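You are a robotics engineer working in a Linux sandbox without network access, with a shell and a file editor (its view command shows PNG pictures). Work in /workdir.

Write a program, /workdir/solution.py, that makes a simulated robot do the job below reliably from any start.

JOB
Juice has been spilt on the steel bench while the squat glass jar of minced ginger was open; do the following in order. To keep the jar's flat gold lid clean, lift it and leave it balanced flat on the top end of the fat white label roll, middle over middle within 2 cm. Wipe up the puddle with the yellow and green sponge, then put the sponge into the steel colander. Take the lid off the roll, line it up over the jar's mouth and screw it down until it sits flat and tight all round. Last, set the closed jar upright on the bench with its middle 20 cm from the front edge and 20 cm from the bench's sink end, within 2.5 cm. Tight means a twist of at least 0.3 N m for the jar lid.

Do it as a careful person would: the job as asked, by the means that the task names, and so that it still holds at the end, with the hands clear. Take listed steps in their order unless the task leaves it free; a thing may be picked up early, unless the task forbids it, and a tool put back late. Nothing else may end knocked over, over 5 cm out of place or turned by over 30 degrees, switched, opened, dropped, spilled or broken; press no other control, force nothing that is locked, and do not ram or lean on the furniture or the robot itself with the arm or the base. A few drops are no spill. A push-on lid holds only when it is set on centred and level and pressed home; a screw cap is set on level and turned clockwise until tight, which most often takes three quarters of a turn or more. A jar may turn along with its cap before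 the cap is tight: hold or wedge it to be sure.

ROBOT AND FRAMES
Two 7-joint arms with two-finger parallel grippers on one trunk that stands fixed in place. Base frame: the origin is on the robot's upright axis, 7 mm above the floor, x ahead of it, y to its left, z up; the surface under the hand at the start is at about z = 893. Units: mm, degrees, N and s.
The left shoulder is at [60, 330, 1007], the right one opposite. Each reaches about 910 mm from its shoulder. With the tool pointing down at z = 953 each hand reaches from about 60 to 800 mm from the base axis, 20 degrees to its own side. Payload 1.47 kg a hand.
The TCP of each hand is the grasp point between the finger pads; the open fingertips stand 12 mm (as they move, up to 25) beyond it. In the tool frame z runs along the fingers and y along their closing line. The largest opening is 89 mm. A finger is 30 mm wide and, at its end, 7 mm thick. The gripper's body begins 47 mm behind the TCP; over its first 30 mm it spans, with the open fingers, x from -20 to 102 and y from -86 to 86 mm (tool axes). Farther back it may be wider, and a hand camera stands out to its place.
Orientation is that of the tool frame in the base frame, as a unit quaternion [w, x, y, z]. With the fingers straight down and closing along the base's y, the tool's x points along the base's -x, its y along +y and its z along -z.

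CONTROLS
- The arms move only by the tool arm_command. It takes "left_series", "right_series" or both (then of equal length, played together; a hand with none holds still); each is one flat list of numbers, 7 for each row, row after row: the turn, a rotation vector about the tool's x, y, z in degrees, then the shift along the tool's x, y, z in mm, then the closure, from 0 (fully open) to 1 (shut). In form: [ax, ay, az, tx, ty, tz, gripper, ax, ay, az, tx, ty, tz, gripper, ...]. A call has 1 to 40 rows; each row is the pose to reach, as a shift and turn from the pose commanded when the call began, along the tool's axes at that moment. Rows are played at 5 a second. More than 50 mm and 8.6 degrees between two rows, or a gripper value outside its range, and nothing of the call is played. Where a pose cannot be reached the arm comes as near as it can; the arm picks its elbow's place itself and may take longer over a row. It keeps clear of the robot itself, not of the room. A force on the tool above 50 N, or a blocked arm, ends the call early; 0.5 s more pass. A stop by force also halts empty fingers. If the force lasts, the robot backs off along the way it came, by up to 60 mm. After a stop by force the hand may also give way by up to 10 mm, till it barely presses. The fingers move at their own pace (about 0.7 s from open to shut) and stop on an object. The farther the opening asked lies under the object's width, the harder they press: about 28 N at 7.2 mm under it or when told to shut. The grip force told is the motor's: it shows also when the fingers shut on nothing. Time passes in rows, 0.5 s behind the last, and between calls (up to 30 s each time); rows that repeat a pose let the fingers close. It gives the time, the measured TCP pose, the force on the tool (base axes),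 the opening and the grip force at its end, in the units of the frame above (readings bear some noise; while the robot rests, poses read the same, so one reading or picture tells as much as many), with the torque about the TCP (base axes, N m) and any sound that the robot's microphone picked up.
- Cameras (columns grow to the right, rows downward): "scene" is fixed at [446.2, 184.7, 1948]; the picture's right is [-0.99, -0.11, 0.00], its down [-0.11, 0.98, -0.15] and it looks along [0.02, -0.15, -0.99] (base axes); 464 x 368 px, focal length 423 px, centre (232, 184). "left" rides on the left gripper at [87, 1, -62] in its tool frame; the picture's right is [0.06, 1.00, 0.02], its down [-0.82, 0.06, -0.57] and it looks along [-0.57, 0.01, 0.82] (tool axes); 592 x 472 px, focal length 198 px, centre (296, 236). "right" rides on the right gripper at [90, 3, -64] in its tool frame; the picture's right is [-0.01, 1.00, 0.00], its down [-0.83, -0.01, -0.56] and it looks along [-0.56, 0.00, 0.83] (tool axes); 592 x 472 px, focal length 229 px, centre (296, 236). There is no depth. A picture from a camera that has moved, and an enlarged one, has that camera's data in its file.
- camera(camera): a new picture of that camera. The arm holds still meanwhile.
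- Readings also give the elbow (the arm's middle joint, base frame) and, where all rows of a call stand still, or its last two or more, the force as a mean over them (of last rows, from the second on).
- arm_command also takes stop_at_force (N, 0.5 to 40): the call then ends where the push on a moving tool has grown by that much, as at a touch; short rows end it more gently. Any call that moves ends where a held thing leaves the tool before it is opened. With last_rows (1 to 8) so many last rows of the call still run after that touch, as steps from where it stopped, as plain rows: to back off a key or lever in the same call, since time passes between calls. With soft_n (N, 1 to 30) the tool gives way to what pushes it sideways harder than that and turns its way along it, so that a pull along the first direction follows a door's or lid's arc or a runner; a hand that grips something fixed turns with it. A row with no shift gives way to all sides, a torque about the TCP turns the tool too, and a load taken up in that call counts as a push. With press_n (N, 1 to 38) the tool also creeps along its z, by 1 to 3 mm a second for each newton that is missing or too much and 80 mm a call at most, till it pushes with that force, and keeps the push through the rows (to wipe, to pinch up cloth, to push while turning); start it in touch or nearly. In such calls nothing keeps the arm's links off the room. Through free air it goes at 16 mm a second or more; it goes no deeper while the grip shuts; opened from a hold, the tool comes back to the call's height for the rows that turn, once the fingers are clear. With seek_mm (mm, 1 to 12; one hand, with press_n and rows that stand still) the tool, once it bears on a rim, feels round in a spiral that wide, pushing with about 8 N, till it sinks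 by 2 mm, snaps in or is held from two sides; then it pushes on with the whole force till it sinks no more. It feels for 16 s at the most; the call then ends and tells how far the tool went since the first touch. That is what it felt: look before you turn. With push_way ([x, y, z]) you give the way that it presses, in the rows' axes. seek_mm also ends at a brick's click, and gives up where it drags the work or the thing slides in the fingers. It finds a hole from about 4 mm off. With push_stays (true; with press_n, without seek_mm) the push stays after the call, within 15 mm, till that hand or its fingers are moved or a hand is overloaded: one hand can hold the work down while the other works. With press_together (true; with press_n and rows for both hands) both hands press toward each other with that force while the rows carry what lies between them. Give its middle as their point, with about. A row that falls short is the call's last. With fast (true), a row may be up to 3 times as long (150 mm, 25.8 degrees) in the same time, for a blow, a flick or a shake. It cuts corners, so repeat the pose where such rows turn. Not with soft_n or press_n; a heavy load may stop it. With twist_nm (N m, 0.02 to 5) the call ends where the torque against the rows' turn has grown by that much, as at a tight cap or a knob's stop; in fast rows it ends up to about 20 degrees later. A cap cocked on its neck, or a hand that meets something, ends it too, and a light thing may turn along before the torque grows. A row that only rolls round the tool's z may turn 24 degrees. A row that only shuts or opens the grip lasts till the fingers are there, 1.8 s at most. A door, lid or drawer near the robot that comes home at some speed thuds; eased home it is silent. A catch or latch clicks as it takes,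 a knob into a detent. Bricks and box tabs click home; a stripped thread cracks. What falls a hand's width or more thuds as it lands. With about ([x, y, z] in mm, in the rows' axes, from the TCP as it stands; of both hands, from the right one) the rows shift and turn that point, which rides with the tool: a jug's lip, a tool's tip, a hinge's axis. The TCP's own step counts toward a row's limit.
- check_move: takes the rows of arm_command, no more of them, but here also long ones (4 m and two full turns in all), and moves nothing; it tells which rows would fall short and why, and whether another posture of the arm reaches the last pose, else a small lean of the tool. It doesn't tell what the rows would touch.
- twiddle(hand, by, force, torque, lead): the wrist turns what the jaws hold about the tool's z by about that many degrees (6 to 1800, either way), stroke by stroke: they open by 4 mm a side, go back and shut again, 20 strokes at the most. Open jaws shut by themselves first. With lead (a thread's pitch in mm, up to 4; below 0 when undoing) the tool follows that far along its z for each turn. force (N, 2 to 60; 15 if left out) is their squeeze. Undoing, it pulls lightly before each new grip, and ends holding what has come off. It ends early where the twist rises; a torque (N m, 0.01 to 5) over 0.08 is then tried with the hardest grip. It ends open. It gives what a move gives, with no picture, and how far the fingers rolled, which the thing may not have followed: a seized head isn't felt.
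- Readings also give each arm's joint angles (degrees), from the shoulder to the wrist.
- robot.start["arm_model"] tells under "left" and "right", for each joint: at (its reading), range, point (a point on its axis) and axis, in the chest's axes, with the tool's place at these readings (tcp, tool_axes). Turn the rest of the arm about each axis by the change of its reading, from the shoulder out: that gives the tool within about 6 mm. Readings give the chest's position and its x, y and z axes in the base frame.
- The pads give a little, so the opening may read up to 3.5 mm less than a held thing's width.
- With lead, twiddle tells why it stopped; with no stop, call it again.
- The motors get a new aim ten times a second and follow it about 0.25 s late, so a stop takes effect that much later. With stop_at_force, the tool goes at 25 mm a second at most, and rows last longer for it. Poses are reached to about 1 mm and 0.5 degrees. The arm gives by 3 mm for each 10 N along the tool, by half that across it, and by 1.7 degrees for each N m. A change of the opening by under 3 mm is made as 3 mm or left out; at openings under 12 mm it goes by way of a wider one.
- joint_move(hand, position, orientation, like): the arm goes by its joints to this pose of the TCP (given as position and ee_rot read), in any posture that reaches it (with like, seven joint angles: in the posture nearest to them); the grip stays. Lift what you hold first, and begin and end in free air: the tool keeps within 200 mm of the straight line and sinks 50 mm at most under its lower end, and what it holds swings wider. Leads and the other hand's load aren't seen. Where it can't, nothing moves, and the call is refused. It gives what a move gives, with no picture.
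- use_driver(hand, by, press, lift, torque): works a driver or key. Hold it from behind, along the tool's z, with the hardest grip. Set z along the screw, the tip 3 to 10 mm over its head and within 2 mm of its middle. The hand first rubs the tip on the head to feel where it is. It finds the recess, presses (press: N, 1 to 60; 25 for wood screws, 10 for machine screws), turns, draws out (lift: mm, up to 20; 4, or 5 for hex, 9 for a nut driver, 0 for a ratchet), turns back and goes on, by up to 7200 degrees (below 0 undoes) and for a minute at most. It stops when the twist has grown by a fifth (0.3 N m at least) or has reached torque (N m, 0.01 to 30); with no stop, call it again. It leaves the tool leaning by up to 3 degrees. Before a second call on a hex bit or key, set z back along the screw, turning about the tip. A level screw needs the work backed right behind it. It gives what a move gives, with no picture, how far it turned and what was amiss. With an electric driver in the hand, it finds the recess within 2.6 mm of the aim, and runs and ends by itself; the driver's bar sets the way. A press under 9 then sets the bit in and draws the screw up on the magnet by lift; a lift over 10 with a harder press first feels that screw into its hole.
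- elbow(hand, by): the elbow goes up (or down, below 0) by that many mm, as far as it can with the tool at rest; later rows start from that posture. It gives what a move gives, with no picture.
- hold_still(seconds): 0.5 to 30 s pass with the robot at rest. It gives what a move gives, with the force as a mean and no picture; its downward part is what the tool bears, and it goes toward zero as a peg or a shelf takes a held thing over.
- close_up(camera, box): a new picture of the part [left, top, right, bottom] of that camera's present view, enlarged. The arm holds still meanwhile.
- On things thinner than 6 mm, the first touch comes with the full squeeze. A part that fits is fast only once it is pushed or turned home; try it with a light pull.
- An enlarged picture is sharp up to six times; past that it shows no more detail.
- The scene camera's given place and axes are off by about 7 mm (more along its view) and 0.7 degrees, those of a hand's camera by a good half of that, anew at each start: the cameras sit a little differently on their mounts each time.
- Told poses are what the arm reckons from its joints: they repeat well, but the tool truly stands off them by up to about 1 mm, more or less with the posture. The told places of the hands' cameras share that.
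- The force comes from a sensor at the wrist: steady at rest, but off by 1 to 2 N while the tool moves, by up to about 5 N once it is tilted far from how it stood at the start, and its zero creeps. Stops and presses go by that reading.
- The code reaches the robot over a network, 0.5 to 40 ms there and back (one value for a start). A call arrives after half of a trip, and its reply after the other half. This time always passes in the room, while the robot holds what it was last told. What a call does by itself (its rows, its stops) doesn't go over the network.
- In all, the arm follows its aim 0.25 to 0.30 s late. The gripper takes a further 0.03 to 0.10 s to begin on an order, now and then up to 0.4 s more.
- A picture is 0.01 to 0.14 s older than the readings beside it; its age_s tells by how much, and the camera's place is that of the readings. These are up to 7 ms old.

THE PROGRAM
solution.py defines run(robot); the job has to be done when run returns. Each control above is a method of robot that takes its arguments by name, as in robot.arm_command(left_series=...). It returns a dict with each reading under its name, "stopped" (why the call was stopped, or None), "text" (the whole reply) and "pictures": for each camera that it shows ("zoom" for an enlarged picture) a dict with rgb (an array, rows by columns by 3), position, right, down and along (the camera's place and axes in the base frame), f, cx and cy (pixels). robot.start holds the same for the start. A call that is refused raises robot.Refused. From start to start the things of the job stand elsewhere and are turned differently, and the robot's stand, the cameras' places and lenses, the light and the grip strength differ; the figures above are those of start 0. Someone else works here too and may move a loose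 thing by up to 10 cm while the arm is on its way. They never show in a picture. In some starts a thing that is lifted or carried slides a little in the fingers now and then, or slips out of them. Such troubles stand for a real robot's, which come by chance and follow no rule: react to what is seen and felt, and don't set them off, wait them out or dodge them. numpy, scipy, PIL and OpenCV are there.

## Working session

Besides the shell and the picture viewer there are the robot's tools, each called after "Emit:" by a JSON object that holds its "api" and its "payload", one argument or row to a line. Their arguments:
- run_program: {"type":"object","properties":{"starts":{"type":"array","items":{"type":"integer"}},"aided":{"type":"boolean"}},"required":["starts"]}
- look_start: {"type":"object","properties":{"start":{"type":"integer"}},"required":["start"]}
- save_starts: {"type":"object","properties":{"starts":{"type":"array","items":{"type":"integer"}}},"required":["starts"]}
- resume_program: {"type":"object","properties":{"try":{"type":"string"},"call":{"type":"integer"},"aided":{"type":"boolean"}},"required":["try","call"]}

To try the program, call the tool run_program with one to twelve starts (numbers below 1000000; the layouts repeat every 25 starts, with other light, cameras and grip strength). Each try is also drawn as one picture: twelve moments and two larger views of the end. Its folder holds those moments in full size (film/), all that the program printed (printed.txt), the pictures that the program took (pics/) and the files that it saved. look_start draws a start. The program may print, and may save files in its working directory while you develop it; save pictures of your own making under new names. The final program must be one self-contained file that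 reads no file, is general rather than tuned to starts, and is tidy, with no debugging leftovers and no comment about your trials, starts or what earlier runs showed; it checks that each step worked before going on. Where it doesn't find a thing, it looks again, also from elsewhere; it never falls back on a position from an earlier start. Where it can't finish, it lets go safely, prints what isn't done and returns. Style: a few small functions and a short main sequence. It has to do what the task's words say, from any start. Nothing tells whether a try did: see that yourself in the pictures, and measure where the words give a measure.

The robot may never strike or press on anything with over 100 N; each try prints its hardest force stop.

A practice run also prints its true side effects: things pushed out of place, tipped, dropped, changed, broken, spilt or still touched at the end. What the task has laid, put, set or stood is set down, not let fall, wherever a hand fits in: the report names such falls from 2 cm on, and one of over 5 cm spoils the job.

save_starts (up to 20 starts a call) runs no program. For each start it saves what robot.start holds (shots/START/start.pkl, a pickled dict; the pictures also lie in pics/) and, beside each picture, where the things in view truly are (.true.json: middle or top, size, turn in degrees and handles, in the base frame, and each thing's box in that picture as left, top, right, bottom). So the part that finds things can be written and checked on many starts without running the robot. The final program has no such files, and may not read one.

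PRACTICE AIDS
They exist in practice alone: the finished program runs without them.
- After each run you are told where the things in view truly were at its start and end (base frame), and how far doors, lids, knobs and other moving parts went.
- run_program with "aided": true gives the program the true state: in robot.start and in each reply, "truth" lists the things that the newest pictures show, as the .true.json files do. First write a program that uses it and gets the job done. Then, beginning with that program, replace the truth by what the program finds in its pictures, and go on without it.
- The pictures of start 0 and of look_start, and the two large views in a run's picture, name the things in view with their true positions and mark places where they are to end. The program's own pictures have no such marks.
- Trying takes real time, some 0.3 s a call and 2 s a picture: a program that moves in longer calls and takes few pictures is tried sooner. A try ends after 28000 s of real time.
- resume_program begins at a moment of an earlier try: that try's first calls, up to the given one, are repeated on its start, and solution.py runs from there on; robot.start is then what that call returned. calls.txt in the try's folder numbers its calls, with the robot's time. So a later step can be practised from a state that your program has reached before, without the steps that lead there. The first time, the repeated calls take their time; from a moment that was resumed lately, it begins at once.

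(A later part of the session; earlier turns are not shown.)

```bash
cd /workdir; cat -n dev/main.py | sed -n '520,$p'
```

```text
   520	                if bulge == 0 or 300 < middle[0] < 600:
   521	                    corners = [start, up, middle, over, goal]
   522	                    length = np.linalg.norm(np.diff(corners, axis=0)[:, :3] * [1, 1, 2], axis=1).sum()
   523	                    poses = hand.within_reach(in_steps(corners, 12))
   524	                    over_things = (self.room(poses, hand.holds) < 0).sum() if hand.holds else 0
   525	                    ways.append((length + 1500 * self.crowding(hand, poses, but).sum() + 15 * over_things, corners))
   526	        way = hand.within_reach(in_steps(min(ways, key=lambda way: way[0])[1], 22 if hand.holds else 34))
   527	        require(not hand.follow(way), "the hand was stopped on its way")
   528	
   529	    def park(self, hand):
   530	        post = np.array([270, 430 * hand.sign, 300])
   531	        if np.linalg.norm(hand.pose[:3] - post) > 10:
   532	            self.travel(hand, np.array([*post, hand.outward(post) + 180 - 130 * hand.sign, 0]))
   533	
   534	    def make_room(self, hand):
   535	        self.park(self.left if hand is self.right else self.right)
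   536	
   537	    def room(self, points, name):
   538	        """The gap that a thing would leave at these points, to the other things and to the puddle."""
   539	        others = [(foot, KINDS[other].radius) for other, foot in self.places.items() if other != name]
   540	        return np.min([apart(points, foot) - radius for foot, radius in others + [(self.puddle, 40)]], 0) - KINDS[name].radius
   541	
   542	    def free_spot(self, name, cost):
   543	        """A free place for a thing, between the arms and well inside the bench, that costs least."""
   544	        spots = at_height(GRID[::10, ::10].reshape(-1, 2), 0)
   545	        spots = spots[(spots[:, 0] > max(self.puddle[0] - 70, 290)) & (spots[:, 0] < 480) & (abs(spots[:, 1]) < 170)]
   546	        return min(spots, key=lambda foot: max(45 - self.room(foot, name), 0) + cost(foot))
   547	
   548	    def working_spot(self, hand, name, poses_at):
   549	        """A free place that leaves a hand room for these poses, also where it comes from its own side."""
   550	        def cost(foot):
   551	            poses = np.array(poses_at(foot))
   552	            return (100 * self.crowding(hand, poses, [name]).max() + hand.overreach(poses).max()
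   553	                    + 0.05 * apart(foot, (340, 20 * hand.sign)) + 1000 * (hand.sign * foot[1] >= 70))
   554	
   555	        return self.free_spot(name, cost)
   556	
   557	    # --- taking and leaving
   558	
   559	    def take(self, hand, name, pose, lift):
   560	        """Grips a thing that has just been measured, turned as in the pose, and lifts it."""
   561	        pose = grasp_pose(name, self.places[name], *pose[3:])
   562	        hand.grip(KINDS[name].width + 18 if name == "lid" else 89)
   563	        hand.ease(raised(pose, KINDS[name].height + 8))
   564	        hand.ease(pose)
   565	        hand.grip(36 if name == "sponge" else 0)
   566	        hand.load_foot, hand.level = (self.places[name] - hand.pose[:3]) @ hand.axes * [1, 0, 1], pose[4]
   567	        require(self.has_hold(hand, name), f"the fingers missed the {name}")
   568	        hand.holds, self.under_lid = name, None if name == "lid" else self.under_lid
   569	        hand.go(raised(pose, lift), pace=5)
   570	
   571	    def has_hold(self, hand, name):
   572	        """A hard thing keeps the fingers apart; the sponge gives way, so its colour must show between them."""
   573	        if name == "sponge":
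   574	            return shows_sponge(hand.look(), hand.pose[:3] + hand.axes @ (hand.load_foot - [0, 0, 20]))
   575	        return hand.closure == 1 and hand.width > LID.width - 3
   576	
   577	    def let_go(self, hand):
   578	        name, hand.holds = hand.holds, None
   579	        self.note(name, hand.pose[:3] + hand.axes @ hand.load_foot)
   580	        hand.grip(max(hand.width, KINDS[name].width) + 14)
   581	        hand.go(hand.within_reach(raised(hand.pose, KINDS[name].height + 15)), pace=10)
   582	
   583	    def set_down(self, hand, foot, yaws=None):
   584	        _, pose = self.choose([hand], lambda hand: self.resting_poses(hand, foot, yaws))
   585	        self.travel(hand, raised(pose, 22))
   586	        require(hand.feel(raised(pose, -12)), f"the {hand.holds} doesn't stand")
   587	        self.let_go(hand)
   588	
   589	    def nearest_free_spot(self, hand):
   590	        return self.free_spot(hand.holds, lambda foot: 0.03 * apart(foot, hand.pose))
   591	
   592	    def resting_poses(self, hand, foot, yaws=None):
   593	        yaws = hand.yaws(foot) if yaws is None else [hand.unwound(foot, yaw) for yaw in yaws]
   594	        return [pose_for(foot, hand.load_foot, yaw, hand.level) for yaw in yaws]
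   595	
   596	    def recover(self):
   597	        """Notes what has slipped from a hand, and takes empty hands up and out of the way."""
   598	        for hand in self.hands:
   599	            hand.play(np.zeros((3, 6)))
   600	            if hand.holds and not self.has_hold(hand, hand.holds):
   601	                self.note(hand.holds, hand.pose)
   602	                hand.holds = None
   603	            if not hand.holds:
   604	                hand.grip(89)
   605	                hand.follow(hand.within_reach(in_steps([hand.pose, raised(hand.pose, max(150 - hand.pose[2], 0))], 15)))
   606	
   607	
   608	# ------------------------------------------------------------------------------------ the lid
   609	
   610	def is_upturned(hand, foot):
   611	    return hand.measure(hand.look(), HOLLOW, foot, (1, 1, 0, 0, 0, 0))[2] > 0.6
   612	
   613	
   614	def turn_lid_over(work, hand):
   615	    """Rights the upturned lid that a hand holds: swings it up on its edge, and rolls it on over the bench."""
   616	    def pose(foot, height, lean):
   617	        return pose_for(at_height(foot, height), [-12, 0, 18.6], hand.unwound(foot, 80 * hand.sign), lean)
   618	
   619	    foot = work.working_spot(hand, "lid", lambda foot: [pose(foot, 10, lean) for lean in (-55, -25, 0, 37)])
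   620	    work.set_down(hand, foot + 35 * heading(80 * hand.sign))
   621	    foot, _ = work.inspect(hand, "lid", pose(foot, 0, 0))
   622	    hand.grip(68)
   623	    work.travel(hand, pose(foot, 40, -55))
   624	    hand.ease(pose(foot, LID_H / 2, -55))
   625	    hand.grip(0)
   626	    require(work.has_hold(hand, "lid"), "the fingers missed the lid")
   627	    hand.go(pose(foot, 36, -55), pose(foot, 36, 37), pace=10)
   628	    hand.feel(pose(foot, LID_R - 6, 37))
   629	    hand.go(shifted(hand.pose, -35 * heading(hand.pose[3])), pace=2, press_n=16, push_way=(-hand.axes[2]).tolist())
   630	    hand.grip(68)
   631	    hand.go(raised(hand.pose, 40))
   632	
   633	
   634	def calibrate(work, hand):
   635	    """Learns the bench's height and the hand camera's error, by touching the lid and seeing it from all round."""
   636	    if hand.calibrated:
   637	        return
   638	    yaw = hand.outward(work.places["lid"]) + 180 - 135 * hand.sign
   639	    foot, _ = work.inspect(hand, "lid", [0, 0, 0, yaw, 0])
   640	    top = (HOLLOW if is_upturned(hand, foot) else LID).height
   641	    on_top = pose_for(foot + [0, 0, top], [0, 0, SHUT_TIPS], yaw)
   642	    hand.grip(0)
   643	    hand.ease(raised(on_top, 22))
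   644	    require(hand.feel(raised(on_top, -22)), "the lid can't be felt")
   645	    felt = hand.pose[2] - SHUT_TIPS - top
   646	    hand.go(raised(hand.pose, 20))
   647	    hand.grip(89)
   648	    rows, misses = [np.diag([0.06] * 3 + [60] * 3 + [0, 0])], [np.zeros(8)]
   649	    for distance, turn in ((170, 0), (78, 150), (78, 75), (78, 0)):
   650	        work.travel(hand, pose_for(at_height(foot, felt + LID_H), [0, 0, distance], yaw + hand.sign * turn), ["lid"])
   651	        view = hand.look()
   652	        seen, _, fit = hand.measure(view, LID, foot, (20, 20, 8, 0, 0, 0))
   653	        require(fit > LID.fit, "the lid has moved")
   654	        ray = seen - view.eye
   655	        trust = np.eye(3) - 0.7 * np.outer(ray, ray) / (ray @ ray)
   656	        rows.append(trust @ np.hstack([hand.axes, np.cross(hand.axes.T, ray).T, -np.eye(3, 2)]))
   657	        misses.append(trust @ ([0, 0, felt] - seen))
   658	    rows, misses = np.vstack(rows), np.hstack(misses)
   659	    answer = np.linalg.lstsq(rows, misses, rcond=None)[0]
   660	    require(abs(rows @ answer - misses)[8:].max() < 1.2, "the views of the lid don't agree")
   661	    hand.camera_error, hand.calibrated = answer[:6], True
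   662	    hand.bench, hand.pose = hand.bench + felt, raised(hand.pose, -felt)
   663	    work.note("lid", at_height(answer[6:], 0))
   664	
   665	
   666	def take_lid(work, hands, leans):
   667	    but = ["lid", work.under_lid]
   668	    foot = work.places["lid"]
   669	    hand, pose = work.choose(hands, lambda hand: [grasp_pose("lid", foot, yaw, lean)
   670	                                                  for yaw in hand.yaws(foot) for lean in leans], but)
   671	    seen, turn = work.inspect(hand, "lid", pose)
   672	    if np.linalg.norm(turn) > 4:
   673	        yaws = [hand.unwound(seen, bearing(turn) + side + off) for side in (-90, 90) for off in (-10, 0, 10)]
   674	        _, pose = work.choose([hand], lambda hand: [grasp_pose("lid", seen, yaw, pose[4]) for yaw in yaws], but)
   675	        work.places["lid"], _ = work.inspect(hand, "lid", pose)
   676	    upturned = is_upturned(hand, seen)
   677	    work.take(hand, "lid", pose, 25)
   678	    if upturned:
   679	        turn_lid_over(work, hand)
   680	    require(not upturned, "the lid lay upside down")
   681	    return hand
   682	
   683	
   684	def measure_held_lid(hand, tilt):
   685	    """Sees how the lid lies in the fingers now; returns its foot."""
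   686	    foot = hand.pose[:3] + hand.axes @ hand.load_foot
   687	    foot, turn, fit = hand.measure(hand.look(), LID, foot, (9, 9, 9, tilt, tilt, 0))
   688	    require(fit > LID.fit, "the lid isn't seen in the fingers")
   689	    hand.load_foot = (foot - hand.pose[:3]) @ hand.axes
   690	    hand.level = hand.pose[4] + turn @ hand.axes[:, 1]
   691	    return foot
   692	
   693	
   694	def fit_lid(work, hand, post):
   695	    """Fits the held lid over the roll or the jar: hooks one side over, draws it snug, and levels it."""
   696	    height, drop = KINDS[post].height, KINDS[post].height - SEATS[post]
   697	    _, pose = work.choose([hand], lambda hand: work.resting_poses(hand, at_height(work.places[post], height - drop)), [post])
   698	    work.inspect(hand, post, pose)
   699	    measure_held_lid(hand, 14)
   700	    top, tilt = at_height(work.places[post], height), 4 + drop
   701	
   702	    def lid_at(back, up, tilt):
   703	        return pose_for(top - back * heading(pose[3]) + [0, 0, up], hand.load_foot, pose[3], hand.level + tilt)
   704	
   705	    try:
   706	        hand.go(lid_at(4.5, 30, tilt), pace=20)
   707	        hand.ease(lid_at(4.5, 10, tilt))
   708	        hand.feel(lid_at(4.5, 0.5, tilt), 2)
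   709	        hand.feel(lid_at(-1.5, 0.5, 8), 6)
   710	        hand.feel(lid_at(-7, -3, 0), 4)
   711	        landed = hand.feel(lid_at(-6, -drop - 4, 0), 3)
   712	        foot = measure_held_lid(hand, 4)
   713	        require(landed and abs(foot[2] - SEATS[post] - 0.7) < 2.6 and apart(foot, top) < 11, f"the lid didn't go over the {post}")
   714	    except Trouble:
   715	        hand.go(hand.within_reach(raised(hand.pose, 30)), pace=5)
   716	        raise
   717	    work.under_lid = post
   718	    work.let_go(hand)
   719	    foot, turn = work.inspect(hand, "lid", pose)
   720	    require(np.linalg.norm(turn) < 4.5 and abs(foot[2] - SEATS[post]) < 4, f"the lid doesn't lie flat on the {post}")
   721	
   722	
   723	# ---------------------------------------------------------------------------------- the sponge
   724	
   725	SPONGE_LEAN = -20.0                                 # keeps the camera above the colander's rim
   726	
   727	
   728	def sponge_grasps(work, hand, along, leans, skews=(0,)):
   729	    foot = work.places["sponge"]
   730	    return [grasp_pose("sponge", foot, hand.unwound(foot, along + end + skew), lean)
   731	            for end in (0, 180) for lean in leans for skew in skews]
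   732	
   733	
   734	def take_sponge(work, hand, leans, fussy=False):
   735	    """Takes the sponge across its width. A fussy hand declines an awkward grasp."""
   736	    foot = work.places["sponge"]
   737	    along = work.inspect(hand, "sponge", [0, 0, 0, hand.outward(foot) + 180 - 130 * hand.sign, 10])[1][2]
   738	    cost, pose = work.best(hand, sponge_grasps(work, hand, along, leans), ["sponge"])
   739	    if cost > 60:
   740	        if fussy:
   741	            return
   742	        _, pose = work.choose([hand], lambda hand: sponge_grasps(work, hand, along, leans, (-20, 0, 20)), ["sponge"])
   743	    turn = work.inspect(hand, "sponge", pose)[1]
   744	    require(abs((turn[2] - along + 90) % 180 - 90) < 10, "the sponge has been turned")
   745	    work.take(hand, "sponge", pose, 25)
   746	
   747	
   748	def fetch_sponge(work):
   749	    """Gets the sponge into the hand on the colander's side; the other hand brings it over if need be."""
   750	    hand, helper = sorted(work.hands, key=lambda hand: apart(hand.shoulder, work.places["colander"]))
   751	    if not work.loaded_hand() and apart(hand.shoulder, work.places["sponge"]) < 680:
   752	        take_sponge(work, hand, [SPONGE_LEAN], fussy=apart(helper.shoulder, work.places["sponge"]) < 680)
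   753	    if not hand.holds:
   754	        if not helper.holds:
   755	            take_sponge(work, helper, range(-30, 31, 10))
   756	        foot = work.nearest_free_spot(helper)
   757	        work.set_down(helper, foot, hand.outward(foot) + np.array([-60, -30, 0, 30, 60, 120, 150, 180, 210, 240]))
   758	        take_sponge(work, hand, [SPONGE_LEAN])
   759	    return hand
   760	
   761	
   762	def find_puddle(work):
   763	    for forward, lean in ((0, 10), (-60, 20), (100, 0)):
   764	        wet = np.mean([share(work.juice(view), 0, 24) for view in work.overview(forward, lean)], 0)
   765	        wet *= ramp(GRID[..., 0], 800, 500)
   766	        if wet.max() > 0.3:
   767	            return at_height(GRID[np.unravel_index(ndimage.gaussian_filter(wet, 5).argmax(), wet.shape)], 0)
   768	    raise LostSight("can't find the puddle")
   769	
   770	
   771	def wet_cells(work, hand):
   772	    """The cells round the puddle's place that show juice from either of two sides."""
   773	    wet = False
   774	    for yaw in (25, -15):
   775	        work.travel(hand, pose_for(work.puddle, [70, 0, 200], hand.unwound(work.puddle, yaw * hand.sign), 32))
   776	        wet = wet | ndimage.binary_opening(work.juice(hand.look()) > 0.5)
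   777	    return at_height(GRID[wet & (apart(GRID, work.puddle) < 85)], 0)
   778	
   779	
   780	def strokes(hand, cells, yaw):
   781	    """Poses that rub the sponge to and fro along the closing line, lane by lane, over all these cells."""
   782	    frame = np.array([heading(yaw), heading(yaw + 90)])
   783	    (near, first), (far, last) = (cells @ frame.T).min(0), (cells @ frame.T).max(0)
   784	    spare, sweep = max(far - near - 50, 0) / 2, max((last - first) / 2, 25)
   785	    lanes = (near + far) / 2 + np.linspace(-spare, spare, int(np.ceil(spare / 25)) + 1)
   786	    return np.array([pose_for(np.array([lane, (first + last) / 2 + end * sweep]) @ frame, hand.load_foot, yaw, hand.level)
   787	                     for lane in lanes for end in (-1, 1, -1, 1, -1)])
   788	
   789	
   790	def rub(work, hand, cells):
   791	    def cost(poses):
   792	        return work.crowding(hand, poses).max() + hand.overreach(poses).max() + 0.0002 * abs(poses[0, 3] - hand.pose[3])
   793	
   794	    poses = min((strokes(hand, cells, yaw) for yaw in hand.yaws(work.puddle)[1:-1]), key=cost)
   795	    work.travel(hand, raised(poses[0], 25))
   796	    require(hand.feel(raised(poses[0], -10)), "the sponge doesn't meet the bench")
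   797	    hand.go(*raised(poses, hand.pose[2] - poses[0, 2] - 3), pace=12)
   798	    hand.go(raised(hand.pose, 30), pace=10)
   799	
   800	
   801	def lay_in_colander(work, hand):
   802	    floor = [0, 0, 22]
   803	    yaws = hand.outward(work.places["colander"]) + np.array([165, 180])
   804	    _, pose = work.choose([hand], lambda hand: work.resting_poses(hand, work.places["colander"] + floor, yaws), ["colander"])
   805	    work.inspect(hand, "colander", pose)
   806	    pose = pose_for(work.places["colander"] + floor, hand.load_foot, *pose[3:])
   807	    hand.go(raised(pose, 90), pace=20)
   808	    hand.ease(raised(pose, 25))
   809	    require(hand.feel(raised(pose, -20), 2.5), "the sponge doesn't meet the colander's floor")
   810	    work.let_go(hand)
   811	    hand.go(hand.within_reach(raised(pose, 130)), pace=20)
   812	    require(shows_sponge(hand.look(), at_height(work.places["colander"], 50)), "the sponge isn't in the colander")
   813	
   814	
   815	# ------------------------------------------------------------------------------------- the jar
   816	
   817	HOLD_HEIGHT = 38.0                                  # the jar's foot while both hands hold it
   818	HOLD_YAW = 80.0
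   819	
   820	
   821	def holding_pose(work, foot, back=0.0):
   822	    """The left hand, nearly level, round the body of the lifted jar."""
   823	    return pose_for(at_height(foot, HOLD_HEIGHT + 10), [0, 0, 10 + back], work.left.unwound(foot, HOLD_YAW), -80)
   824	
   825	
   826	def closing_spot(work):
   827	    """A place for the jar where one hand can turn right round above it and the other come from the side."""
   828	    def poses_at(foot):
   829	        return ([holding_pose(work, foot, back) for back in (0, 35, 70)]
   830	                + [grasp_pose("lid", at_height(foot, SHUT_LID), yaw) for yaw in range(0, 360, 30)])
   831	
   832	    return work.working_spot(work.left, "jar", poses_at)
   833	
   834	
   835	def grip_lid_on_jar(work, foot, yaw):
   836	    hand = work.right
   837	    pose = grasp_pose("lid", foot, yaw)
   838	    hand.ease(raised(pose, 2))
   839	    hand.ease(pose)
   840	    hand.grip(0)
   841	    require(abs(hand.width - LID.width) < 3, "the fingers missed the lid")
   842	
   843	
   844	def run_lid_down(work):
   845	    """Spins the lid till it has sunk down its thread, with the jar pressed on the bench so that it stays behind."""
   846	    hand, sunk = work.right, 0
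   847	    for _ in range(3):
   848	        yaw = hand.outward(work.places["lid"]) + 335
   849	        foot, _ = work.inspect(hand, "lid", [0, 0, 0, yaw, 0])
   850	        hand.grip(74)
   851	        grip_lid_on_jar(work, foot, yaw)
   852	        hand.play(np.zeros((5, 6)), press_n=14)
   853	        height = hand.pose[2]
   854	        dragged = hand.twist(305, 12, press_n=14, twist_nm=0.3)
   855	        sunk += height - hand.pose[2]
   856	        hand.grip(74)
   857	        hand.go(raised(hand.pose, 30))
   858	        if dragged or sunk > 2:
   859	            return
   860	
   861	
   862	def lift_jar(work):
   863	    """Lifts the closed jar by its lid."""
   864	    hand = work.right
   865	    yaw = hand.unwound(work.places["lid"], HOLD_YAW + 35)
   866	    foot, _ = work.inspect(hand, "lid", [0, 0, 0, yaw, 0])
   867	    hand.grip(74)
   868	    empty = hand.force[2]
   869	    grip_lid_on_jar(work, foot, yaw)
   870	    hand.holds, hand.level = "jar", 0.0
   871	    hand.load_foot = (at_height(foot, 0) - hand.pose[:3]) @ hand.axes * [1, 0, 1]
   872	    hand.go(raised(hand.pose, 18), pace=6)
   873	    if empty - hand.force[2] < 1.0:
   874	        hand.holds, hand.load_foot = "lid", hand.load_foot - [0, 0, foot[2]]
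   875	        work.under_lid = None
   876	        raise Trouble("the lid's thread hasn't caught")
   877	
   878	
   879	def wrench(hand):
   880	    """One short stroke on the lid; tells whether it reached the full twist."""
   881	    free = hand.torque[2]
   882	    if hand.twist(28, 3, twist_nm=0.4):
   883	        for _ in range(12):
   884	            hand.twist(1.1, 3)
   885	            if abs(hand.torque[2] - free) > TIGHT:
   886	                return True
   887	    return False
   888	
   889	
   890	def tighten(work):
   891	    """The left hand holds the lifted jar while the right one turns the lid, till two grips in a row find it tight."""
   892	    left, right = work.hands
   893	    foot = closing_spot(work)
   894	    start = pose_for(at_height(foot, HOLD_HEIGHT), right.load_foot, right.unwound(foot, HOLD_YAW + 35))
   895	    work.travel(right, start)
   896	    work.travel(left, raised(holding_pose(work, foot, 90), 80), ["jar", "lid"])
   897	    try:
   898	        left.ease(holding_pose(work, foot, 60))
   899	        left.ease(holding_pose(work, foot))
   900	        left.grip(0)
   901	        require(abs(left.width - KINDS["jar"].width) < 4, "the fingers missed the jar")
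   902	        tight = 0
   903	        for _ in range(20):
   904	            tight = tight + 1 if wrench(right) else 0
   905	            right.grip(72)
   906	            right.go(start)
   907	            lid, _, fit = right.measure(right.look(), LID, at_height(foot, HOLD_HEIGHT + SHUT_LID), (9, 9, 9, 6, 6, 0))
   908	            require(fit > LID.fit, "the jar has slipped")
   909	            grip_lid_on_jar(work, lid, start[3])
   910	            if tight == 2:
   911	                return
   912	        raise Trouble("the lid doesn't get tight")
   913	    finally:
   914	        right.grip(0)
   915	        left.grip(89)
   916	        left.go(holding_pose(work, foot, 60), raised(holding_pose(work, foot, 90), 80), pace=20)
   917	        work.park(left)
   918	
   919	
   920	# ------------------------------------------------------------------------------------- the job
   921	
   922	def get_bearings(work):
   923	    work.puddle = find_puddle(work)
   924	    for hand in sorted(work.hands, key=lambda hand: -apart(hand.shoulder, work.places["roll"])):
   925	        calibrate(work, hand)
   926	
   927	
   928	def rest_lid_on_roll(work):
   929	    hand = work.loaded_hand()
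   930	    if not hand:
   931	        seat = at_height(work.places["roll"], KINDS["roll"].height)
   932	        hand, pose = work.choose(work.hands, lambda hand: [grasp_pose("lid", seat, yaw, lean) for yaw in hand.yaws(seat)
   933	                                                           for lean in (0, 10, 20, 30)], ["roll", "lid"])
   934	        take_lid(work, [hand], [pose[4]])
   935	    fit_lid(work, hand, "roll")
   936	
   937	
   938	def wipe_puddle(work):
   939	    hand = fetch_sponge(work)
   940	    cells = np.vstack([wet_cells(work, hand), work.puddle])
   941	    for _ in range(3):
   942	        rub(work, hand, cells)
   943	        cells = wet_cells(work, hand)
   944	        if len(cells) < 5:
   945	            return
   946	    raise Trouble("juice is left on the bench")
   947	
   948	
   949	def put_sponge_away(work):
   950	    if work.loaded_hand() or apart(work.places["sponge"], work.places["colander"]) > 70:
   951	        lay_in_colander(work, fetch_sponge(work))
   952	    work.on_bench.remove("sponge")
   953	    del work.places["sponge"]
   954	
   955	
   956	def find_goal(work):
   957	    hand, views = work.right, []
   958	    work.make_room(hand)
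   959	    for post, yaw in (((330, -150, 280), -20), ((400, -180, 260), -145), ((330, -260, 300), -40), ((380, -300, 260), -170)):
   960	        work.travel(hand, np.array([*post, hand.unwound(post, yaw), 0]))
   961	        views.append(hand.look())
   962	        if len(views) >= 2:
   963	            corner, back, score = find_corner(views)
   964	            if score > 0.5 - 0.05 * len(views):
   965	                work.goal = corner + GOAL[0] * heading(back) + GOAL[1] * heading(back + 90)
   966	                return
   967	    raise Trouble("can't make out the bench's corner")
   968	
   969	
   970	def bring_jar_near(work):
   971	    foot, spot = work.places["jar"], closing_spot(work)
   972	    hand = work.loaded_hand()
   973	    if not hand:
   974	        if apart(foot, spot) < 20:
   975	            return
   976	        hand, pose = work.choose(work.hands, lambda hand: [grasp_pose("jar", foot, yaw, lean) for yaw in hand.yaws(foot)
   977	                                                           for lean in (0, 20)], ["jar"])
   978	        work.inspect(hand, "jar", pose)
   979	        work.take(hand, "jar", pose, 18)
   980	    work.set_down(hand, spot)
   981	
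   982	
   983	def close_jar(work):
   984	    if work.under_lid != "jar":
   985	        hand = work.loaded_hand() or take_lid(work, work.hands, (0, 10, 20, 30))
   986	        fit_lid(work, hand, "jar")
   987	    if not work.right.holds:
   988	        run_lid_down(work)
   989	        lift_jar(work)
   990	    tighten(work)
   991	
   992	
   993	def place_jar(work):
   994	    hand = work.right
   995	    if not hand.holds:
   996	        lift_jar(work)
   997	    work.set_down(hand, work.goal, hand.pose[3] + np.arange(-60, 61, 20))
   998	    foot, turn = work.inspect(hand, "lid", hand.pose)
   999	    require(apart(foot, work.goal) < 8, "the jar stands off its place")
  1000	    require(np.linalg.norm(turn) < 5 and foot[2] < SHUT_LID + 3.5, "the lid doesn't sit flat on the jar")
  1001	
  1002	
  1003	STEPS = [(get_bearings, "finding the things"),
  1004	         (rest_lid_on_roll, "resting the lid on the roll"),
  1005	         (wipe_puddle, "wiping up the puddle"),
  1006	         (put_sponge_away, "putting the sponge into the colander"),
  1007	         (find_goal, "finding the jar's place"),
  1008	         (bring_jar_near, "bringing the jar between the hands"),
  1009	         (close_jar, "screwing the lid on tight"),
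  1010	         (place_jar, "setting the jar in its place")]
  1011	
  1012	
  1013	def attempt(work, step):
  1014	    """Tries a step till it works. Returns None then, or else what went wrong last."""
  1015	    trouble = None
  1016	    for _ in range(8):
  1017	        try:
  1018	            if trouble:
  1019	                work.recover()
  1020	            if isinstance(trouble, LostSight) or not work.loaded_hand():
  1021	                work.survey()
  1022	            return step(work)
  1023	        except (Trouble, work.robot.Refused) as error:
  1024	            trouble = error
  1025	    return trouble
  1026	
  1027	
  1028	def withdraw(work):
  1029	    """Sets down what is still held, and takes both hands away."""
  1030	    for hand in work.hands:
  1031	        for _ in range(3):
  1032	            try:
  1033	                if hand.holds:
  1034	                    work.set_down(hand, work.nearest_free_spot(hand))
  1035	                work.park(hand)
  1036	                break
  1037	            except (Trouble, work.robot.Refused):
  1038	                continue
  1039	
  1040	
  1041	def run(robot):
  1042	    work = Workplace(robot)
  1043	    for done, (step, _) in enumerate(STEPS):
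  1044	        trouble = attempt(work, step)
  1045	        if trouble:
  1046	            print(f"Stopped, as {trouble}. Not done: " + "; ".join(what for _, what in STEPS[done:]))
  1047	            break
  1048	    withdraw(work)
```

```bash
cd /workdir; cat dev/lg.sh; cat dev/wrap.py; ls; ls tries | tail -15; dev/lg.sh 109 200 222 260
```

```text
#!/bin/bash
# lg.sh START [from to] : summary, or all lines of calls from..to
d=$(ls -d /workdir/runs/*_start$1 | tail -1)
if [ -z "$2" ]; then grep -E "STEP|TROUBLE|CRASH|REFUSED|WET|FIND|CALIB" $d/log.txt | cut -c1-200
else awk -v a=$2 -v b=$3 '$1>=a && $1<=b' $d/log.txt | sed 's/the force on the tool changed by as much as was asked.*/force/; s/stopped in row//; s/\.0\([] ]\)/\1/g; s/\. / /g; s/  */ /g' | cut -c1-${4:-190}; fi


# ======== development wrapper
import builtins, pickle, traceback, inspect as _insp
np.set_printoptions(precision=1, suppress=True, linewidth=250)
_S = dict(n=0, clock=0, truth={}, bench=0, troubles=[])
def log(*a):
    with open('log.txt', 'a') as f: builtins.print(f"{_S['n']:3d} {_S['clock']:5.0f}", ' '.join(' '.join(str(x) for x in a).split()), file=f)
class Proxy:
    def __init__(s, r): s._r = r; s.start = r.start; s.Refused = r.Refused
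    def __getattr__(s, k):
        f = getattr(s._r, k)
        def g(**kw):
            try: r = f(**kw)
            except s.Refused as e: log('REFUSED', e); _S['troubles'].append('REFUSED'); raise
            _S['n'] += 1; _S['clock'] = r.get('clock', _S['clock']); _S['last'] = r
            if k == 'camera' and r.get('truth'): _S['truth'].update({t['name']: t for t in r['truth']})
            return r
        return g
_N = {'hollow': 'jar lid', 'lid': 'jar lid', 'jar': 'ginger jar', 'roll': 'full label roll', 'sponge': 'sponge', 'colander': 'colander'}
def _true(name, foot):
    t = _S['truth'].get(_N[name])
    if not t or 'packing bench' not in _S['truth']: return ''
    z = t['foot_top_z'][0] if 'foot_top_z' in t else t['top_z'] - 31.5
    return f"err {foot - [*t['centre'][:2], z - _S['truth']['packing bench']['top'][2]]} tilt {t.get('tilt')} yaw {t.get('yaw')}"
def _where(): return '/'.join(f.function for f in _insp.stack(0)[2:8][::-1] if f.function not in ('follow', 'attempt', 'run', '_play', 'w', '<module>', 'main', '_run'))[-34:]
_p0 = Hand.play
def _play(s, rows, **o):
    try: return _p0(s, rows, **o)
    finally:
        r = _S.get('last') or {'text': '', 'stopped': None}
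        extra = [l[:110] for l in r['text'].split('\n') if l.strip() and not l.strip().startswith(('left', 'right', 'chest', 'clock', 'stopped', 'truth'))]
        log(' ', s.side[0], _where(), s.pose, 'F', s.force, f'Tz {s.torque[2]:.2f} w {s.width}', (r.get('stopped') or '')[:70], extra or '')
Hand.play = _play
_m0 = Hand.measure
def _measure(s, view, kind, foot, slack):
    f, t, fit = _m0(s, view, kind, foot, slack); name = next((k for k in KINDS if KINDS[k] is kind), 'hollow')
    _S.setdefault('meas', []).append(dict(n=_S['n'], name=name, foot=foot, slack=slack, where=_where(), shift=s.axes @ s.camera_error[:3] - [0, 0, s.bench], turn=s.axes @ s.camera_error[3:], got=(f, t, fit), truth=dict(_S['truth']), pose=s.pose, axes=s.axes))
    log('SEE', s.side[0], name, f, t, f'{fit:.2f}', _true(name, f)); return f, t, fit
Hand.measure = _measure
_s0 = spot
def spot(views, name, h, odds):
    f, sc = _s0(views, name, h, odds); log('  spot', len(views), name, f, f'{sc:.2f}', _true(name, f)); return f, sc
_t0 = Trouble.__init__
def _ti(s, *a): Exception.__init__(s, *a); log('TROUBLE', *a, _where()); _S['troubles'].append(f"{_S['n']}:{a[0]}")
Trouble.__init__ = _ti
def _wrapf(name, show):
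    f = globals()[name]
    def w(*a, **k):
        r = f(*a, **k); log(name.upper(), show(r, *a)); return r
    globals()[name] = w
_wrapf('find_puddle', lambda r, *a: r)
_wrapf('wet_cells', lambda r, *a: (len(r), r.min(0), r.max(0)) if len(r) else 0)
_wrapf('find_corner', lambda r, *a: (r[0], r[1], round(r[2], 2)))
_wrapf('calibrate', lambda r, w, h: (h.camera_error[:3], np.degrees(h.camera_error[3:]), round(h.bench, 1)))
_a0 = attempt
def attempt(work, step):
    log('STEP', step.__name__); return _a0(work, step)
_run = run
def run(robot):
    if robot.start.get('truth'): _S['truth'].update({t['name']: t for t in robot.start['truth']})
    try: _run(Proxy(robot))
    except Exception: log('CRASH'); builtins.print(traceback.format_exc()[-600:])
    finally: pickle.dump(_S.get('meas'), open('meas.pkl', 'wb')); builtins.print(_S['n'], 'calls; troubles', _S['troubles'][:12])
__pycache__
dev
pics
runs
shots
solution.py
start0
view
200 291 r /run_lid_down/grip_lid_on_jar/grip [314.2 51.3 68.3 391.6 -0 ] F [-0.4 -0.3 -0.4] Tz -0.01 w 56.3
201 292 r close_jar/run_lid_down [315.6 53 68.3 391.6 0.4] F [-0.8 -1.7 13.1] Tz 0.00 w 56.3
202 298 r close_jar/run_lid_down/twist [316.6 53.7 65.1 86.6 0.4] F [-0.7 -1.2 14.2] Tz 0.08 w 56.3
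203 299 r close_jar/run_lid_down/grip [316.6 53.4 65.1 86.6 0.4] F [-0.2 -0.2 -0.4] Tz -0.02 w 73.6
204 300 r close_jar/run_lid_down/go [314.8 51.4 85.4 86.6 -0.2] F [-0.3 0 -0.2] Tz -0.02 w 73.6
205 302 r close_jar/lift_jar/inspect/travel [311.7 58.4 144.2 114.9 0.1] F [-0.6 0 -0.6] Tz -0.01 w 73.6
207 302 SEE r lid [316.6 54.3 41.7] [-1.8 0.7 0 ] 1.10 err [-0.4 -0.7 0.7] tilt 0 yaw -11.0
208 303 r close_jar/lift_jar/grip [311.7 58.3 143.9 114.7 0.1] F [-0.8 -0.1 -0.6] Tz -0.01 w 73.6
209 306 r r/lift_jar/grip_lid_on_jar/ease/go [316.8 54.6 67.3 114.7 0.1] F [-0.4 -0.4 -0.6] Tz -0.01 w 73.6
210 307 r r/lift_jar/grip_lid_on_jar/ease/go [316.7 54.6 65 115.3 0.1] F [ 0 -0.2 -0.1] Tz 0.01 w 73.6
211 309 r _jar/lift_jar/grip_lid_on_jar/grip [316.7 54.6 65.1 115.3 0.1] F [-0.2 -0.1 0 ] Tz 0.00 w 56.3
212 310 r close_jar/lift_jar/go [316.7 54.5 83.4 115.3 0.1] F [-0.5 0.1 -2.4] Tz 0.00 w 56.3
213 313 r close_jar/tighten/travel [ 369.5 -149.9 102.1 115.3 0 ] F [-0.4 0 -2.2] Tz -0.01 w 56.3
214 318 l close_jar/tighten/travel [385.5 -53.4 145.9 80 -80.1] F [1.6 1.9 0.2] Tz -0.20 w 80.3
215 322 l close_jar/tighten/ease/go [385.2 -80.2 60 80.3 -79.4] F [1.7 1.9 0.2] Tz -0.22 w 80.3 ['the left forearm leant on something, up to 44 N', 'hardest press of base, trunk or arm so far: 44 N']
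216 323 l close_jar/tighten/ease/go [384.1 -83.6 59.1 80.2 -79.4] F [1.8 1.9 0.4] Tz -0.22 w 80.3 2 (left hand): the arm was blocked (forearm on somethin ['the left forearm leant on something, up to 48 N', 'hardest press of base, trunk or arm so far: 44 N', 's
216 323 TROUBLE the hand was stopped on its way close_jar/tighten/ease/go/require
217 323 r close_jar/tighten/grip [ 369.6 -149.7 102.5 115.3 0.1] F [-0.8 0.1 -2.6] Tz 0.00 w 56.3 ['the left forearm leant on something, up to 5 N', 'hardest press of base, trunk or arm so far: 44 N', 'stops so far: 1']
218 324 l close_jar/tighten/grip [384.3 -83.6 58.7 80.2 -79.4] F [1.8 1.8 0.3] Tz -0.22 w 88.8 ['the left forearm leant on something, up to 9 N', 'hardest press of base, trunk or arm so far: 44 N', 'stops so far: 1']
219 326 l close_jar/tighten/go [386.9 -52.2 145 80.2 -80 ] F [1.6 1.7 0.2] Tz -0.20 w 88.8 ['the left forearm leant on something, up to 29 N', 'hardest press of base, trunk or arm so far: 44 N', 'stops so far: 1']
220 330 l close_jar/tighten/park/travel [271.9 430.4 301 75.7 -0.2] F [-0.1 0.7 -0.2] Tz 0.00 w 88.8 ['hardest press of base, trunk or arm so far: 44 N', 'stops so far: 1']
221 331 l recover [272.2 430.1 300.9 75.6 -0.1] F [ 0 0.6 -0.1] Tz -0.01 w 88.8 ['hardest press of base, trunk or arm so far: 44 N', 'stops so far: 1']
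222 332 l recover/grip [272.2 430.1 300.9 75.6 -0.1] F [-0.2 0.7 -0.2] Tz 0.00 w 88.8 ['hardest press of base, trunk or arm so far: 44 N', 'stops so far: 1']ls: cannot access 'tries': No such file or directory
```

```bash
cd /workdir; dev/lg.sh 111 160 185 260; dev/lg.sh 111
```

```text
161 246 l survey/overview/travel [339.9 190 290.2 5.5 9.8] F [0.1 0.4 0.7] Tz 0.00 w 74.2
163 246 spot 3 lid [480 -16 0.] 0.31 err [ -9 -13 -54.] tilt 0 yaw -43.0
163 246 spot 3 jar [506 134 0.] 0.94 err [-5 -4 0.] tilt 0 yaw 5.0
163 246 spot 3 roll [442 -26 0.] 0.15 err [-47 -23 0.] tilt 0 yaw -106.0
163 246 spot 3 colander [636 364 0.] 0.74 err [-11 10 0.] tilt 0 yaw -102.0
163 246 spot 3 lid [488 -4 53.7] 1.39 err [-1 -1 -0.3] tilt 0 yaw -43.0
164 249 r near/inspect/make_room/park/travel [ 268.5 -429.8 300.7 284.2 0.2] F [0 0.5 0.2] Tz 0.00 w 74.2
165 252 l bring_jar_near/inspect/travel [515.3 137.5 126.9 21.1 0.1] F [ 0.7 -0.1 0.6] Tz 0.01 w 74.2
167 252 SEE l jar [510.6 138.9 -0.3] [0 0 0.] 1.30 err [-0.4 0.9 -0.3] tilt 0 yaw 5.0
168 253 l bring_jar_near/take/grip [514.9 137.1 126.9 21.1 0.1] F [0.4 0.1 0.1] Tz 0.01 w 88.9
169 255 l bring_jar_near/take/ease/go [510.9 138.6 81.7 21.6 0.1] F [ 0.7 0.2 -0.1] Tz 0.01 w 88.9
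170 258 l bring_jar_near/take/ease/go [509.9 138.4 24.9 21.1 -0.2] F [0.4 0.1 0.5] Tz 0.01 w 88.9
171 260 l bring_jar_near/take/grip [510.9 138.4 26 21.1 -0.1] F [0.2 0.5 0.6] Tz 0.01 w 64.4
172 261 l bring_jar_near/take/go [510.2 138.3 42.7 21.6 0.2] F [-0.2 0.2 -1.7] Tz 0.01 w 64.4
173 266 l bring_jar_near/set_down/travel [ 310.3 -129.8 50.2 -16.7 -0.2] F [ 0.6 0 -1.8] Tz 0.01 w 64.4
174 270 TROUBLE a pose is out of reach set_down/feel/play/require
174 270 l bring_jar_near/set_down/feel [ 312.2 -129.5 32 -16.2 -0.2] F [ 0.2 0.1 -1.8] Tz 0.01 w 64.4
175 271 l recover [ 312.3 -129.5 32.1 -16.2 -0.2] F [ 0.2 0.2 -1.6] Tz 0.01 w 64.4
176 272 r recover [ 268.5 -429.9 300.7 284.2 0.2] F [ 0.1 -0.3 -0.2] Tz 0.01 w 74.2
177 273 r recover/grip [ 268.5 -429.9 300.7 284.2 0.2] F [ 0 -0.1 -0.3] Tz 0.01 w 88.9
178 274 r recover [ 268.5 -429.9 300.7 284.2 0.2] F [ 0.1 -0.1 -0.1] Tz 0.01 w 88.9
179 275 l bring_jar_near/set_down/travel [ 310.9 -130 48 -1.1 0.2] F [ 0.4 0.2 -1.5] Tz 0.00 w 64.4
180 279 TROUBLE a pose is out of reach set_down/feel/play/require
180 279 l bring_jar_near/set_down/feel [ 312.4 -130 26.4 -1.3 0.1] F [ 0.4 0.1 -1.7] Tz 0.01 w 64.4
181 280 l recover [ 312.4 -130 26.6 -1.3 0.2] F [ 0.5 0 -1.6] Tz 0.01 w 64.4
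182 281 r recover [ 268.5 -429.9 300.7 284.2 0.2] F [ 0.1 -0.3 0.1] Tz 0.01 w 88.9
183 282 r recover/grip [ 268.5 -429.9 300.7 284.2 0.2] F [ 0.1 -0.3 0 ] Tz 0.01 w 88.9
184 283 r recover [ 268.5 -429.9 300.7 284.2 0.2] F [-0.2 -0.3 0 ] Tz 0.01 w 88.9
185 285 l bring_jar_near/set_down/travel [ 309.6 -129.7 48.1 -16.2 0.3] F [ 0.4 0.1 -1.3] Tz 0.01 w 64.4
  0     0 STEP get_bearings
 10     7 FIND_PUDDLE [358. -22. 0.]
 33    37 CALIBRATE (array([-0.2, -0.6, -3.3]), array([ 0.1, -0.2, 0. ]), np.float64(896.5))
 56    69 CALIBRATE (array([ 2.7, 0.8, -8.5]), array([ 0., 0., -0.]), np.float64(896.3))
 56    69 STEP rest_lid_on_roll
 90   108 STEP wipe_puddle
129   171 WET_CELLS (1345, array([326., -60., 0.]), array([398., 26., 0.]))
138   199 WET_CELLS 0
138   199 STEP put_sponge_away
148   218 STEP find_goal
158   237 FIND_CORNER (array([ 215.8, -264.2, 0. ]), np.float64(5.0), np.float32(0.84))
158   237 STEP bring_jar_near
174   270 TROUBLE a pose is out of reach set_down/feel/play/require
180   279 TROUBLE a pose is out of reach set_down/feel/play/require
186   288 TROUBLE a pose is out of reach set_down/feel/play/require
192   297 TROUBLE a pose is out of reach set_down/feel/play/require
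198   305 TROUBLE a pose is out of reach set_down/feel/play/require
204   312 TROUBLE a pose is out of reach set_down/feel/play/require
210   321 TROUBLE a pose is out of reach set_down/feel/play/require
218   333 STEP close_jar
273   408 TROUBLE the hand was stopped on its way close_jar/tighten/travel/require
279   414 TROUBLE the hand was stopped on its way close_jar/tighten/travel/require
285   421 TROUBLE the hand was stopped on its way close_jar/tighten/travel/require
291   427 TROUBLE the hand was stopped on its way close_jar/tighten/travel/require
297   433 TROUBLE the hand was stopped on its way close_jar/tighten/travel/require
303   440 TROUBLE the hand was stopped on its way close_jar/tighten/travel/require
309   446 TROUBLE the hand was stopped on its way close_jar/tighten/travel/require
315   452 TROUBLE the hand was stopped on its way close_jar/tighten/travel/require
```

```bash
cd /workdir; dev/lg.sh 111 268 276 330; grep -n "^174\|^173\|^273" runs/027_start111/calls.txt | cut -c1-600; ls runs/027_start111 runs/027_start111/film; dev/lg.sh 109 160 185 200 | grep -v "^.* SEE" | head -30
```

```text
268 398 r r/lift_jar/grip_lid_on_jar/ease/go [ 318.9 -128.1 67.6 115.1 0.1] F [-0.3 -0.5 -0.1] Tz 0.01 w 74.5
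269 398 r r/lift_jar/grip_lid_on_jar/ease/go [ 319.8 -128.7 65.4 115 0 ] F [-0.2 -0.3 0.1] Tz 0.01 w 74.5
270 400 r _jar/lift_jar/grip_lid_on_jar/grip [ 319.8 -128.6 65.4 115 0 ] F [-0.1 -0.2 -0.1] Tz 0.01 w 56.2
271 401 r close_jar/lift_jar/go [ 319.6 -128.3 84 115 0.1] F [ 0.2 -0.3 -2.3] Tz 0.00 w 56.2
272 404 r close_jar/tighten/travel [309.2 49.6 103.1 115.1 0.1] F [ 0 -0.3 -2 ] Tz 0.00 w 56.2
273 408 l close_jar/tighten/travel [316.5 189.2 169.2 78.9 -67 ] F [0.1 0.9 0.2] Tz -0.01 w 79.9 13 (left hand): the arm was blocked; the commanded pose ['the left forearm leant on something, up to 29 N', 'stops so far: 1']
273 408 TROUBLE the hand was stopped on its way close_jar/tighten/travel/require
274 409 l recover [316.5 189 169 79 -66.8] F [0 0.9 0.3] Tz 0.01 w 79.9 ['the left forearm leant on something, up to 13 N', 'stops so far: 1']
275 410 l recover/grip [316.1 189.4 169.1 79 -66.9] F [0.4 0.6 0.2] Tz -0.05 w 88.9 ['the left forearm leant on something, up to 11 N', 'stops so far: 1']
276 410 l recover [316.2 189.4 169.1 79 -66.9] F [0.2 0.5 0.1] Tz -0.02 w 88.9 ['the left forearm leant on something, up to 7 N', 'stops so far: 1']
173:173 266.4 s arm_command
174:174 269.8 s arm_command
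273:273 407.5 s arm_command
runs/027_start111:
calls.txt
film
film.png
log.txt
meas.pkl
pics
printed.txt
solution.py

runs/027_start111/film:
00_0s.png
01_21s.png
02_53s.png
03_82s.png
04_105s.png
05_130s.png
06_169s.png
07_217s.png
08_260s.png
09_339s.png
10_400s.png
11_476s.png
160 247 l survey/overview/travel [339.1 189.9 288.8 5.5 9.8] F [-0.2 0.1 0.1] Tz -0.02 w 80.3
162 250 r survey/overview/travel [ 339.9 -189.3 289.2 354.8 10.3] F [-0.8 -0.3 -0.2] Tz -0.01 w 70.4
164 250 spot 3 lid [578 -36 0.] 0.39 err [ 35 5 -54.] tilt 0 yaw -88.0
164 250 spot 3 jar [312 46 0.] 0.80 err [ 1 -4 0.] tilt 0 yaw 160.0
164 250 spot 3 roll [652 170 0.] 0.20 err [109 212 0.] tilt 0 yaw 71.0
164 250 spot 3 colander [580 214 0.] 0.67 err [ 3 -1 0.] tilt 0 yaw 101.0
164 250 spot 3 lid [542 -42 53.7] 1.39 err [-1 -1 -0.3] tilt 0 yaw -88.0
165 253 l _lid/inspect/make_room/park/travel [270 429.7 299.2 75.6 -0.1] F [0 0.3 0 ] Tz 0.00 w 80.3
166 256 r close_jar/take_lid/inspect/travel [549.2 -43.4 153.7 345.7 -0.5] F [-0.3 -0.2 -0.1] Tz 0.00 w 70.4
171 257 r close_jar/take_lid/take/grip [549.1 -43.4 153.9 345.7 -0.4] F [-0.3 -0.3 -0.2] Tz -0.01 w 74.4
172 260 r close_jar/take_lid/take/ease/go [542.6 -41.2 96.3 346.2 -0 ] F [ 0.1 -0.4 -0.3] Tz 0.00 w 74.4
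173 262 r close_jar/take_lid/take/ease/go [542.2 -40.5 77.1 345.6 -0.2] F [-0.7 -0.1 -0.5] Tz -0.02 w 74.4
174 263 r close_jar/take_lid/take/grip [542 -40.6 77.7 345.6 0.2] F [ 0.1 -0.2 1.6] Tz -0.02 w 56.3
175 265 r close_jar/take_lid/take/go [542.9 -40.3 101.3 346.2 -0.2] F [-0.6 -0.3 -0.4] Tz -0.02 w 56.3
176 268 r close_jar/fit_lid/inspect/travel [317.9 51.9 155.1 371.5 0.2] F [ 0.2 -0.4 -0.4] Tz 0.00 w 56.0
181 270 r close_jar/fit_lid/go [300.6 48.6 102.1 371.8 9.4] F [-0.7 -0.1 -0.1] Tz -0.01 w 56.0
182 271 r close_jar/fit_lid/ease/go [301.5 48.7 81 371.7 9.3] F [-0.3 0 0.1] Tz 0.01 w 56.0
183 273 r close_jar/fit_lid/feel [301.4 48.7 71.8 371.7 9.3] F [ 0.2 0 -0.6] Tz -0.01 w 56.0
184 275 r close_jar/fit_lid/feel [306.8 50.1 72.4 371.4 8.2] F [ 0 -0.1 -0.5] Tz 0.00 w 56.0
185 277 r close_jar/fit_lid/feel [314.1 51.4 68.3 371.6 1.3] F [-0.5 0 -2.6] Tz -0.02 w 56 7 (right hand): the force on the tool changed by as muc
```

```bash
cd /workdir; for d in runs/02[4-7]_start*; do echo -n "$d: "; grep -h "l close_jar/tighten/grip" $d/log.txt | head -1 | cut -c1-90 | tr '\n' ' '; grep -ho "hardest press of base, trunk or arm so far: [0-9]* N" $d/log.txt | tail -1 | tr '\n' ' '; echo; done
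```

```text
runs/024_start5: 334   601 l close_jar/tighten/grip [378.8 63.7 49.6 80.1 -80. ] F [-1.8 3.2 -0.2] Tz -0.01 
runs/025_start11: 232   362 l close_jar/tighten/grip [ 339.4 -142.5 49.5 79.9 -79.9] F [ 0. 0. -0.2] Tz -0.0 
runs/025_start12: 233   364 l close_jar/tighten/grip [339.7 -61.1 50.6 80.1 -80. ] F [-0.9 0. -0.3] Tz 0.23  
runs/025_start13: 254   402 l close_jar/tighten/grip [339.9 61.6 50.3 80. -80. ] F [ 0.3 0.2 -0.1] Tz 0.05 w 
runs/025_start14: 233   347 l close_jar/tighten/grip [339.5 21. 49.4 80. -79.9] F [ 0. 0.8 -0.8] Tz -0.04 w  
runs/025_start15: 238   351 l close_jar/tighten/grip [340.9 24.2 49.7 80. -80.3] F [ 1.3 1.2 -1.8] Tz -0.17  
runs/025_start17: 239   374 l close_jar/tighten/grip [359. 19.4 49.2 80.2 -79.8] F [ 0.3 -1.2 1.7] Tz -0.19  
runs/025_start18: 215   334 l close_jar/tighten/grip [317.2 64.5 49.6 80.1 -80. ] F [2.1 0.5 0.1] Tz 0.12 w  
runs/025_start19: 233   352 l close_jar/tighten/grip [341.7 62.3 50.5 79.7 -80.1] F [-2.1 2. -0.3] Tz -0.12  
runs/026_start20: 233   356 l close_jar/tighten/grip [339. 21. 50.5 80.3 -80.2] F [ 1.7 -0.2 0.8] Tz -0.07 w 
runs/026_start21: 215   326 l close_jar/tighten/grip [400.1 61.1 49.9 79.8 -80. ] F [0.9 0.2 0.5] Tz -0.01 w 
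runs/026_start22: 232   347 l close_jar/tighten/grip [337.6 22.9 50. 80. -80. ] F [ 1. -1.2 0.4] Tz -0.16 w  
runs/026_start23: 215   320 l close_jar/tighten/grip [340.1 23.9 50. 80.2 -80. ] F [2.8 1.2 0.4] Tz 0.15 w 6 
runs/026_start24: 232   354 l close_jar/tighten/grip [359.8 62. 49.4 79.8 -79.9] F [-0.7 -0.3 0. ] Tz 0.05 w 
runs/026_start25: 257   416 l close_jar/tighten/grip [379.5 20.6 49.8 79.8 -80.1] F [-0.1 0.9 0.4] Tz -0.08  
runs/026_start30: 216   339 l close_jar/tighten/grip [ 399.1 -141.1 49.4 80.1 -80. ] F [ 1.2 -1.5 5. ] Tz -0 
runs/026_start41: 215   323 l close_jar/tighten/grip [337.7 41.1 50. 80.1 -80.3] F [-1.7 -0.4 -0.9] Tz -0.08 
runs/027_start101: 235   358 l close_jar/tighten/grip [431.5 59.7 49.8 80. -80. ] F [-0.2 0.3 1.2] Tz -0.05 w 
runs/027_start102: 274   439 l close_jar/tighten/grip [ 311.3 -140.5 50.2 79.8 -80.1] F [ 1.1 0.4 -0.3] Tz -0 
runs/027_start103: 218   321 l close_jar/tighten/grip [352.2 60. 49.9 80. -80.4] F [ 0.5 -0.5 -0.5] Tz -0.04  
runs/027_start104: 234   349 l close_jar/tighten/grip [450.7 -0.8 49.2 80. -80. ] F [-4.9 2.2 -1.7] Tz 0.33 w 
runs/027_start105: 218   331 l close_jar/tighten/grip [ 431.2 -139.8 50. 79.7 -80.2] F [-2.9 1. 1.7] Tz 0.03  
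runs/027_start106: 235   369 l close_jar/tighten/grip [351.7 19.7 49.9 80. -79.9] F [-0.5 0. 0.6] Tz 0.10 w 6 
runs/027_start107: 220   339 l close_jar/tighten/grip [ 411.5 -140.1 50.4 79.8 -80.4] F [-2.4 2.8 -0.6] Tz 0. 
runs/027_start108: 235   371 l close_jar/tighten/grip [ 452.3 -140.3 50.2 79.9 -80.4] F [ 0.6 1.4 -0.8] Tz 0. 
runs/027_start109: 218   324 l close_jar/tighten/grip [384.3 -83.6 58.7 80.2 -79.4] F [1.8 1.8 0.3] Tz -0.22  hardest press of base, trunk or arm so far: 50 N 
runs/027_start110: 235   362 l close_jar/tighten/grip [ 451.5 -140.2 49. 80.1 -79.8] F [0.3 1.7 0.4] Tz -0.06 
runs/027_start111: hardest press of base, trunk or arm so far: 67 N 
runs/027_start112: 256   398 l close_jar/tighten/grip [331.2 59.3 49.8 79.7 -80. ] F [ 1.9 0.2 -0.2] Tz -0.09 
```

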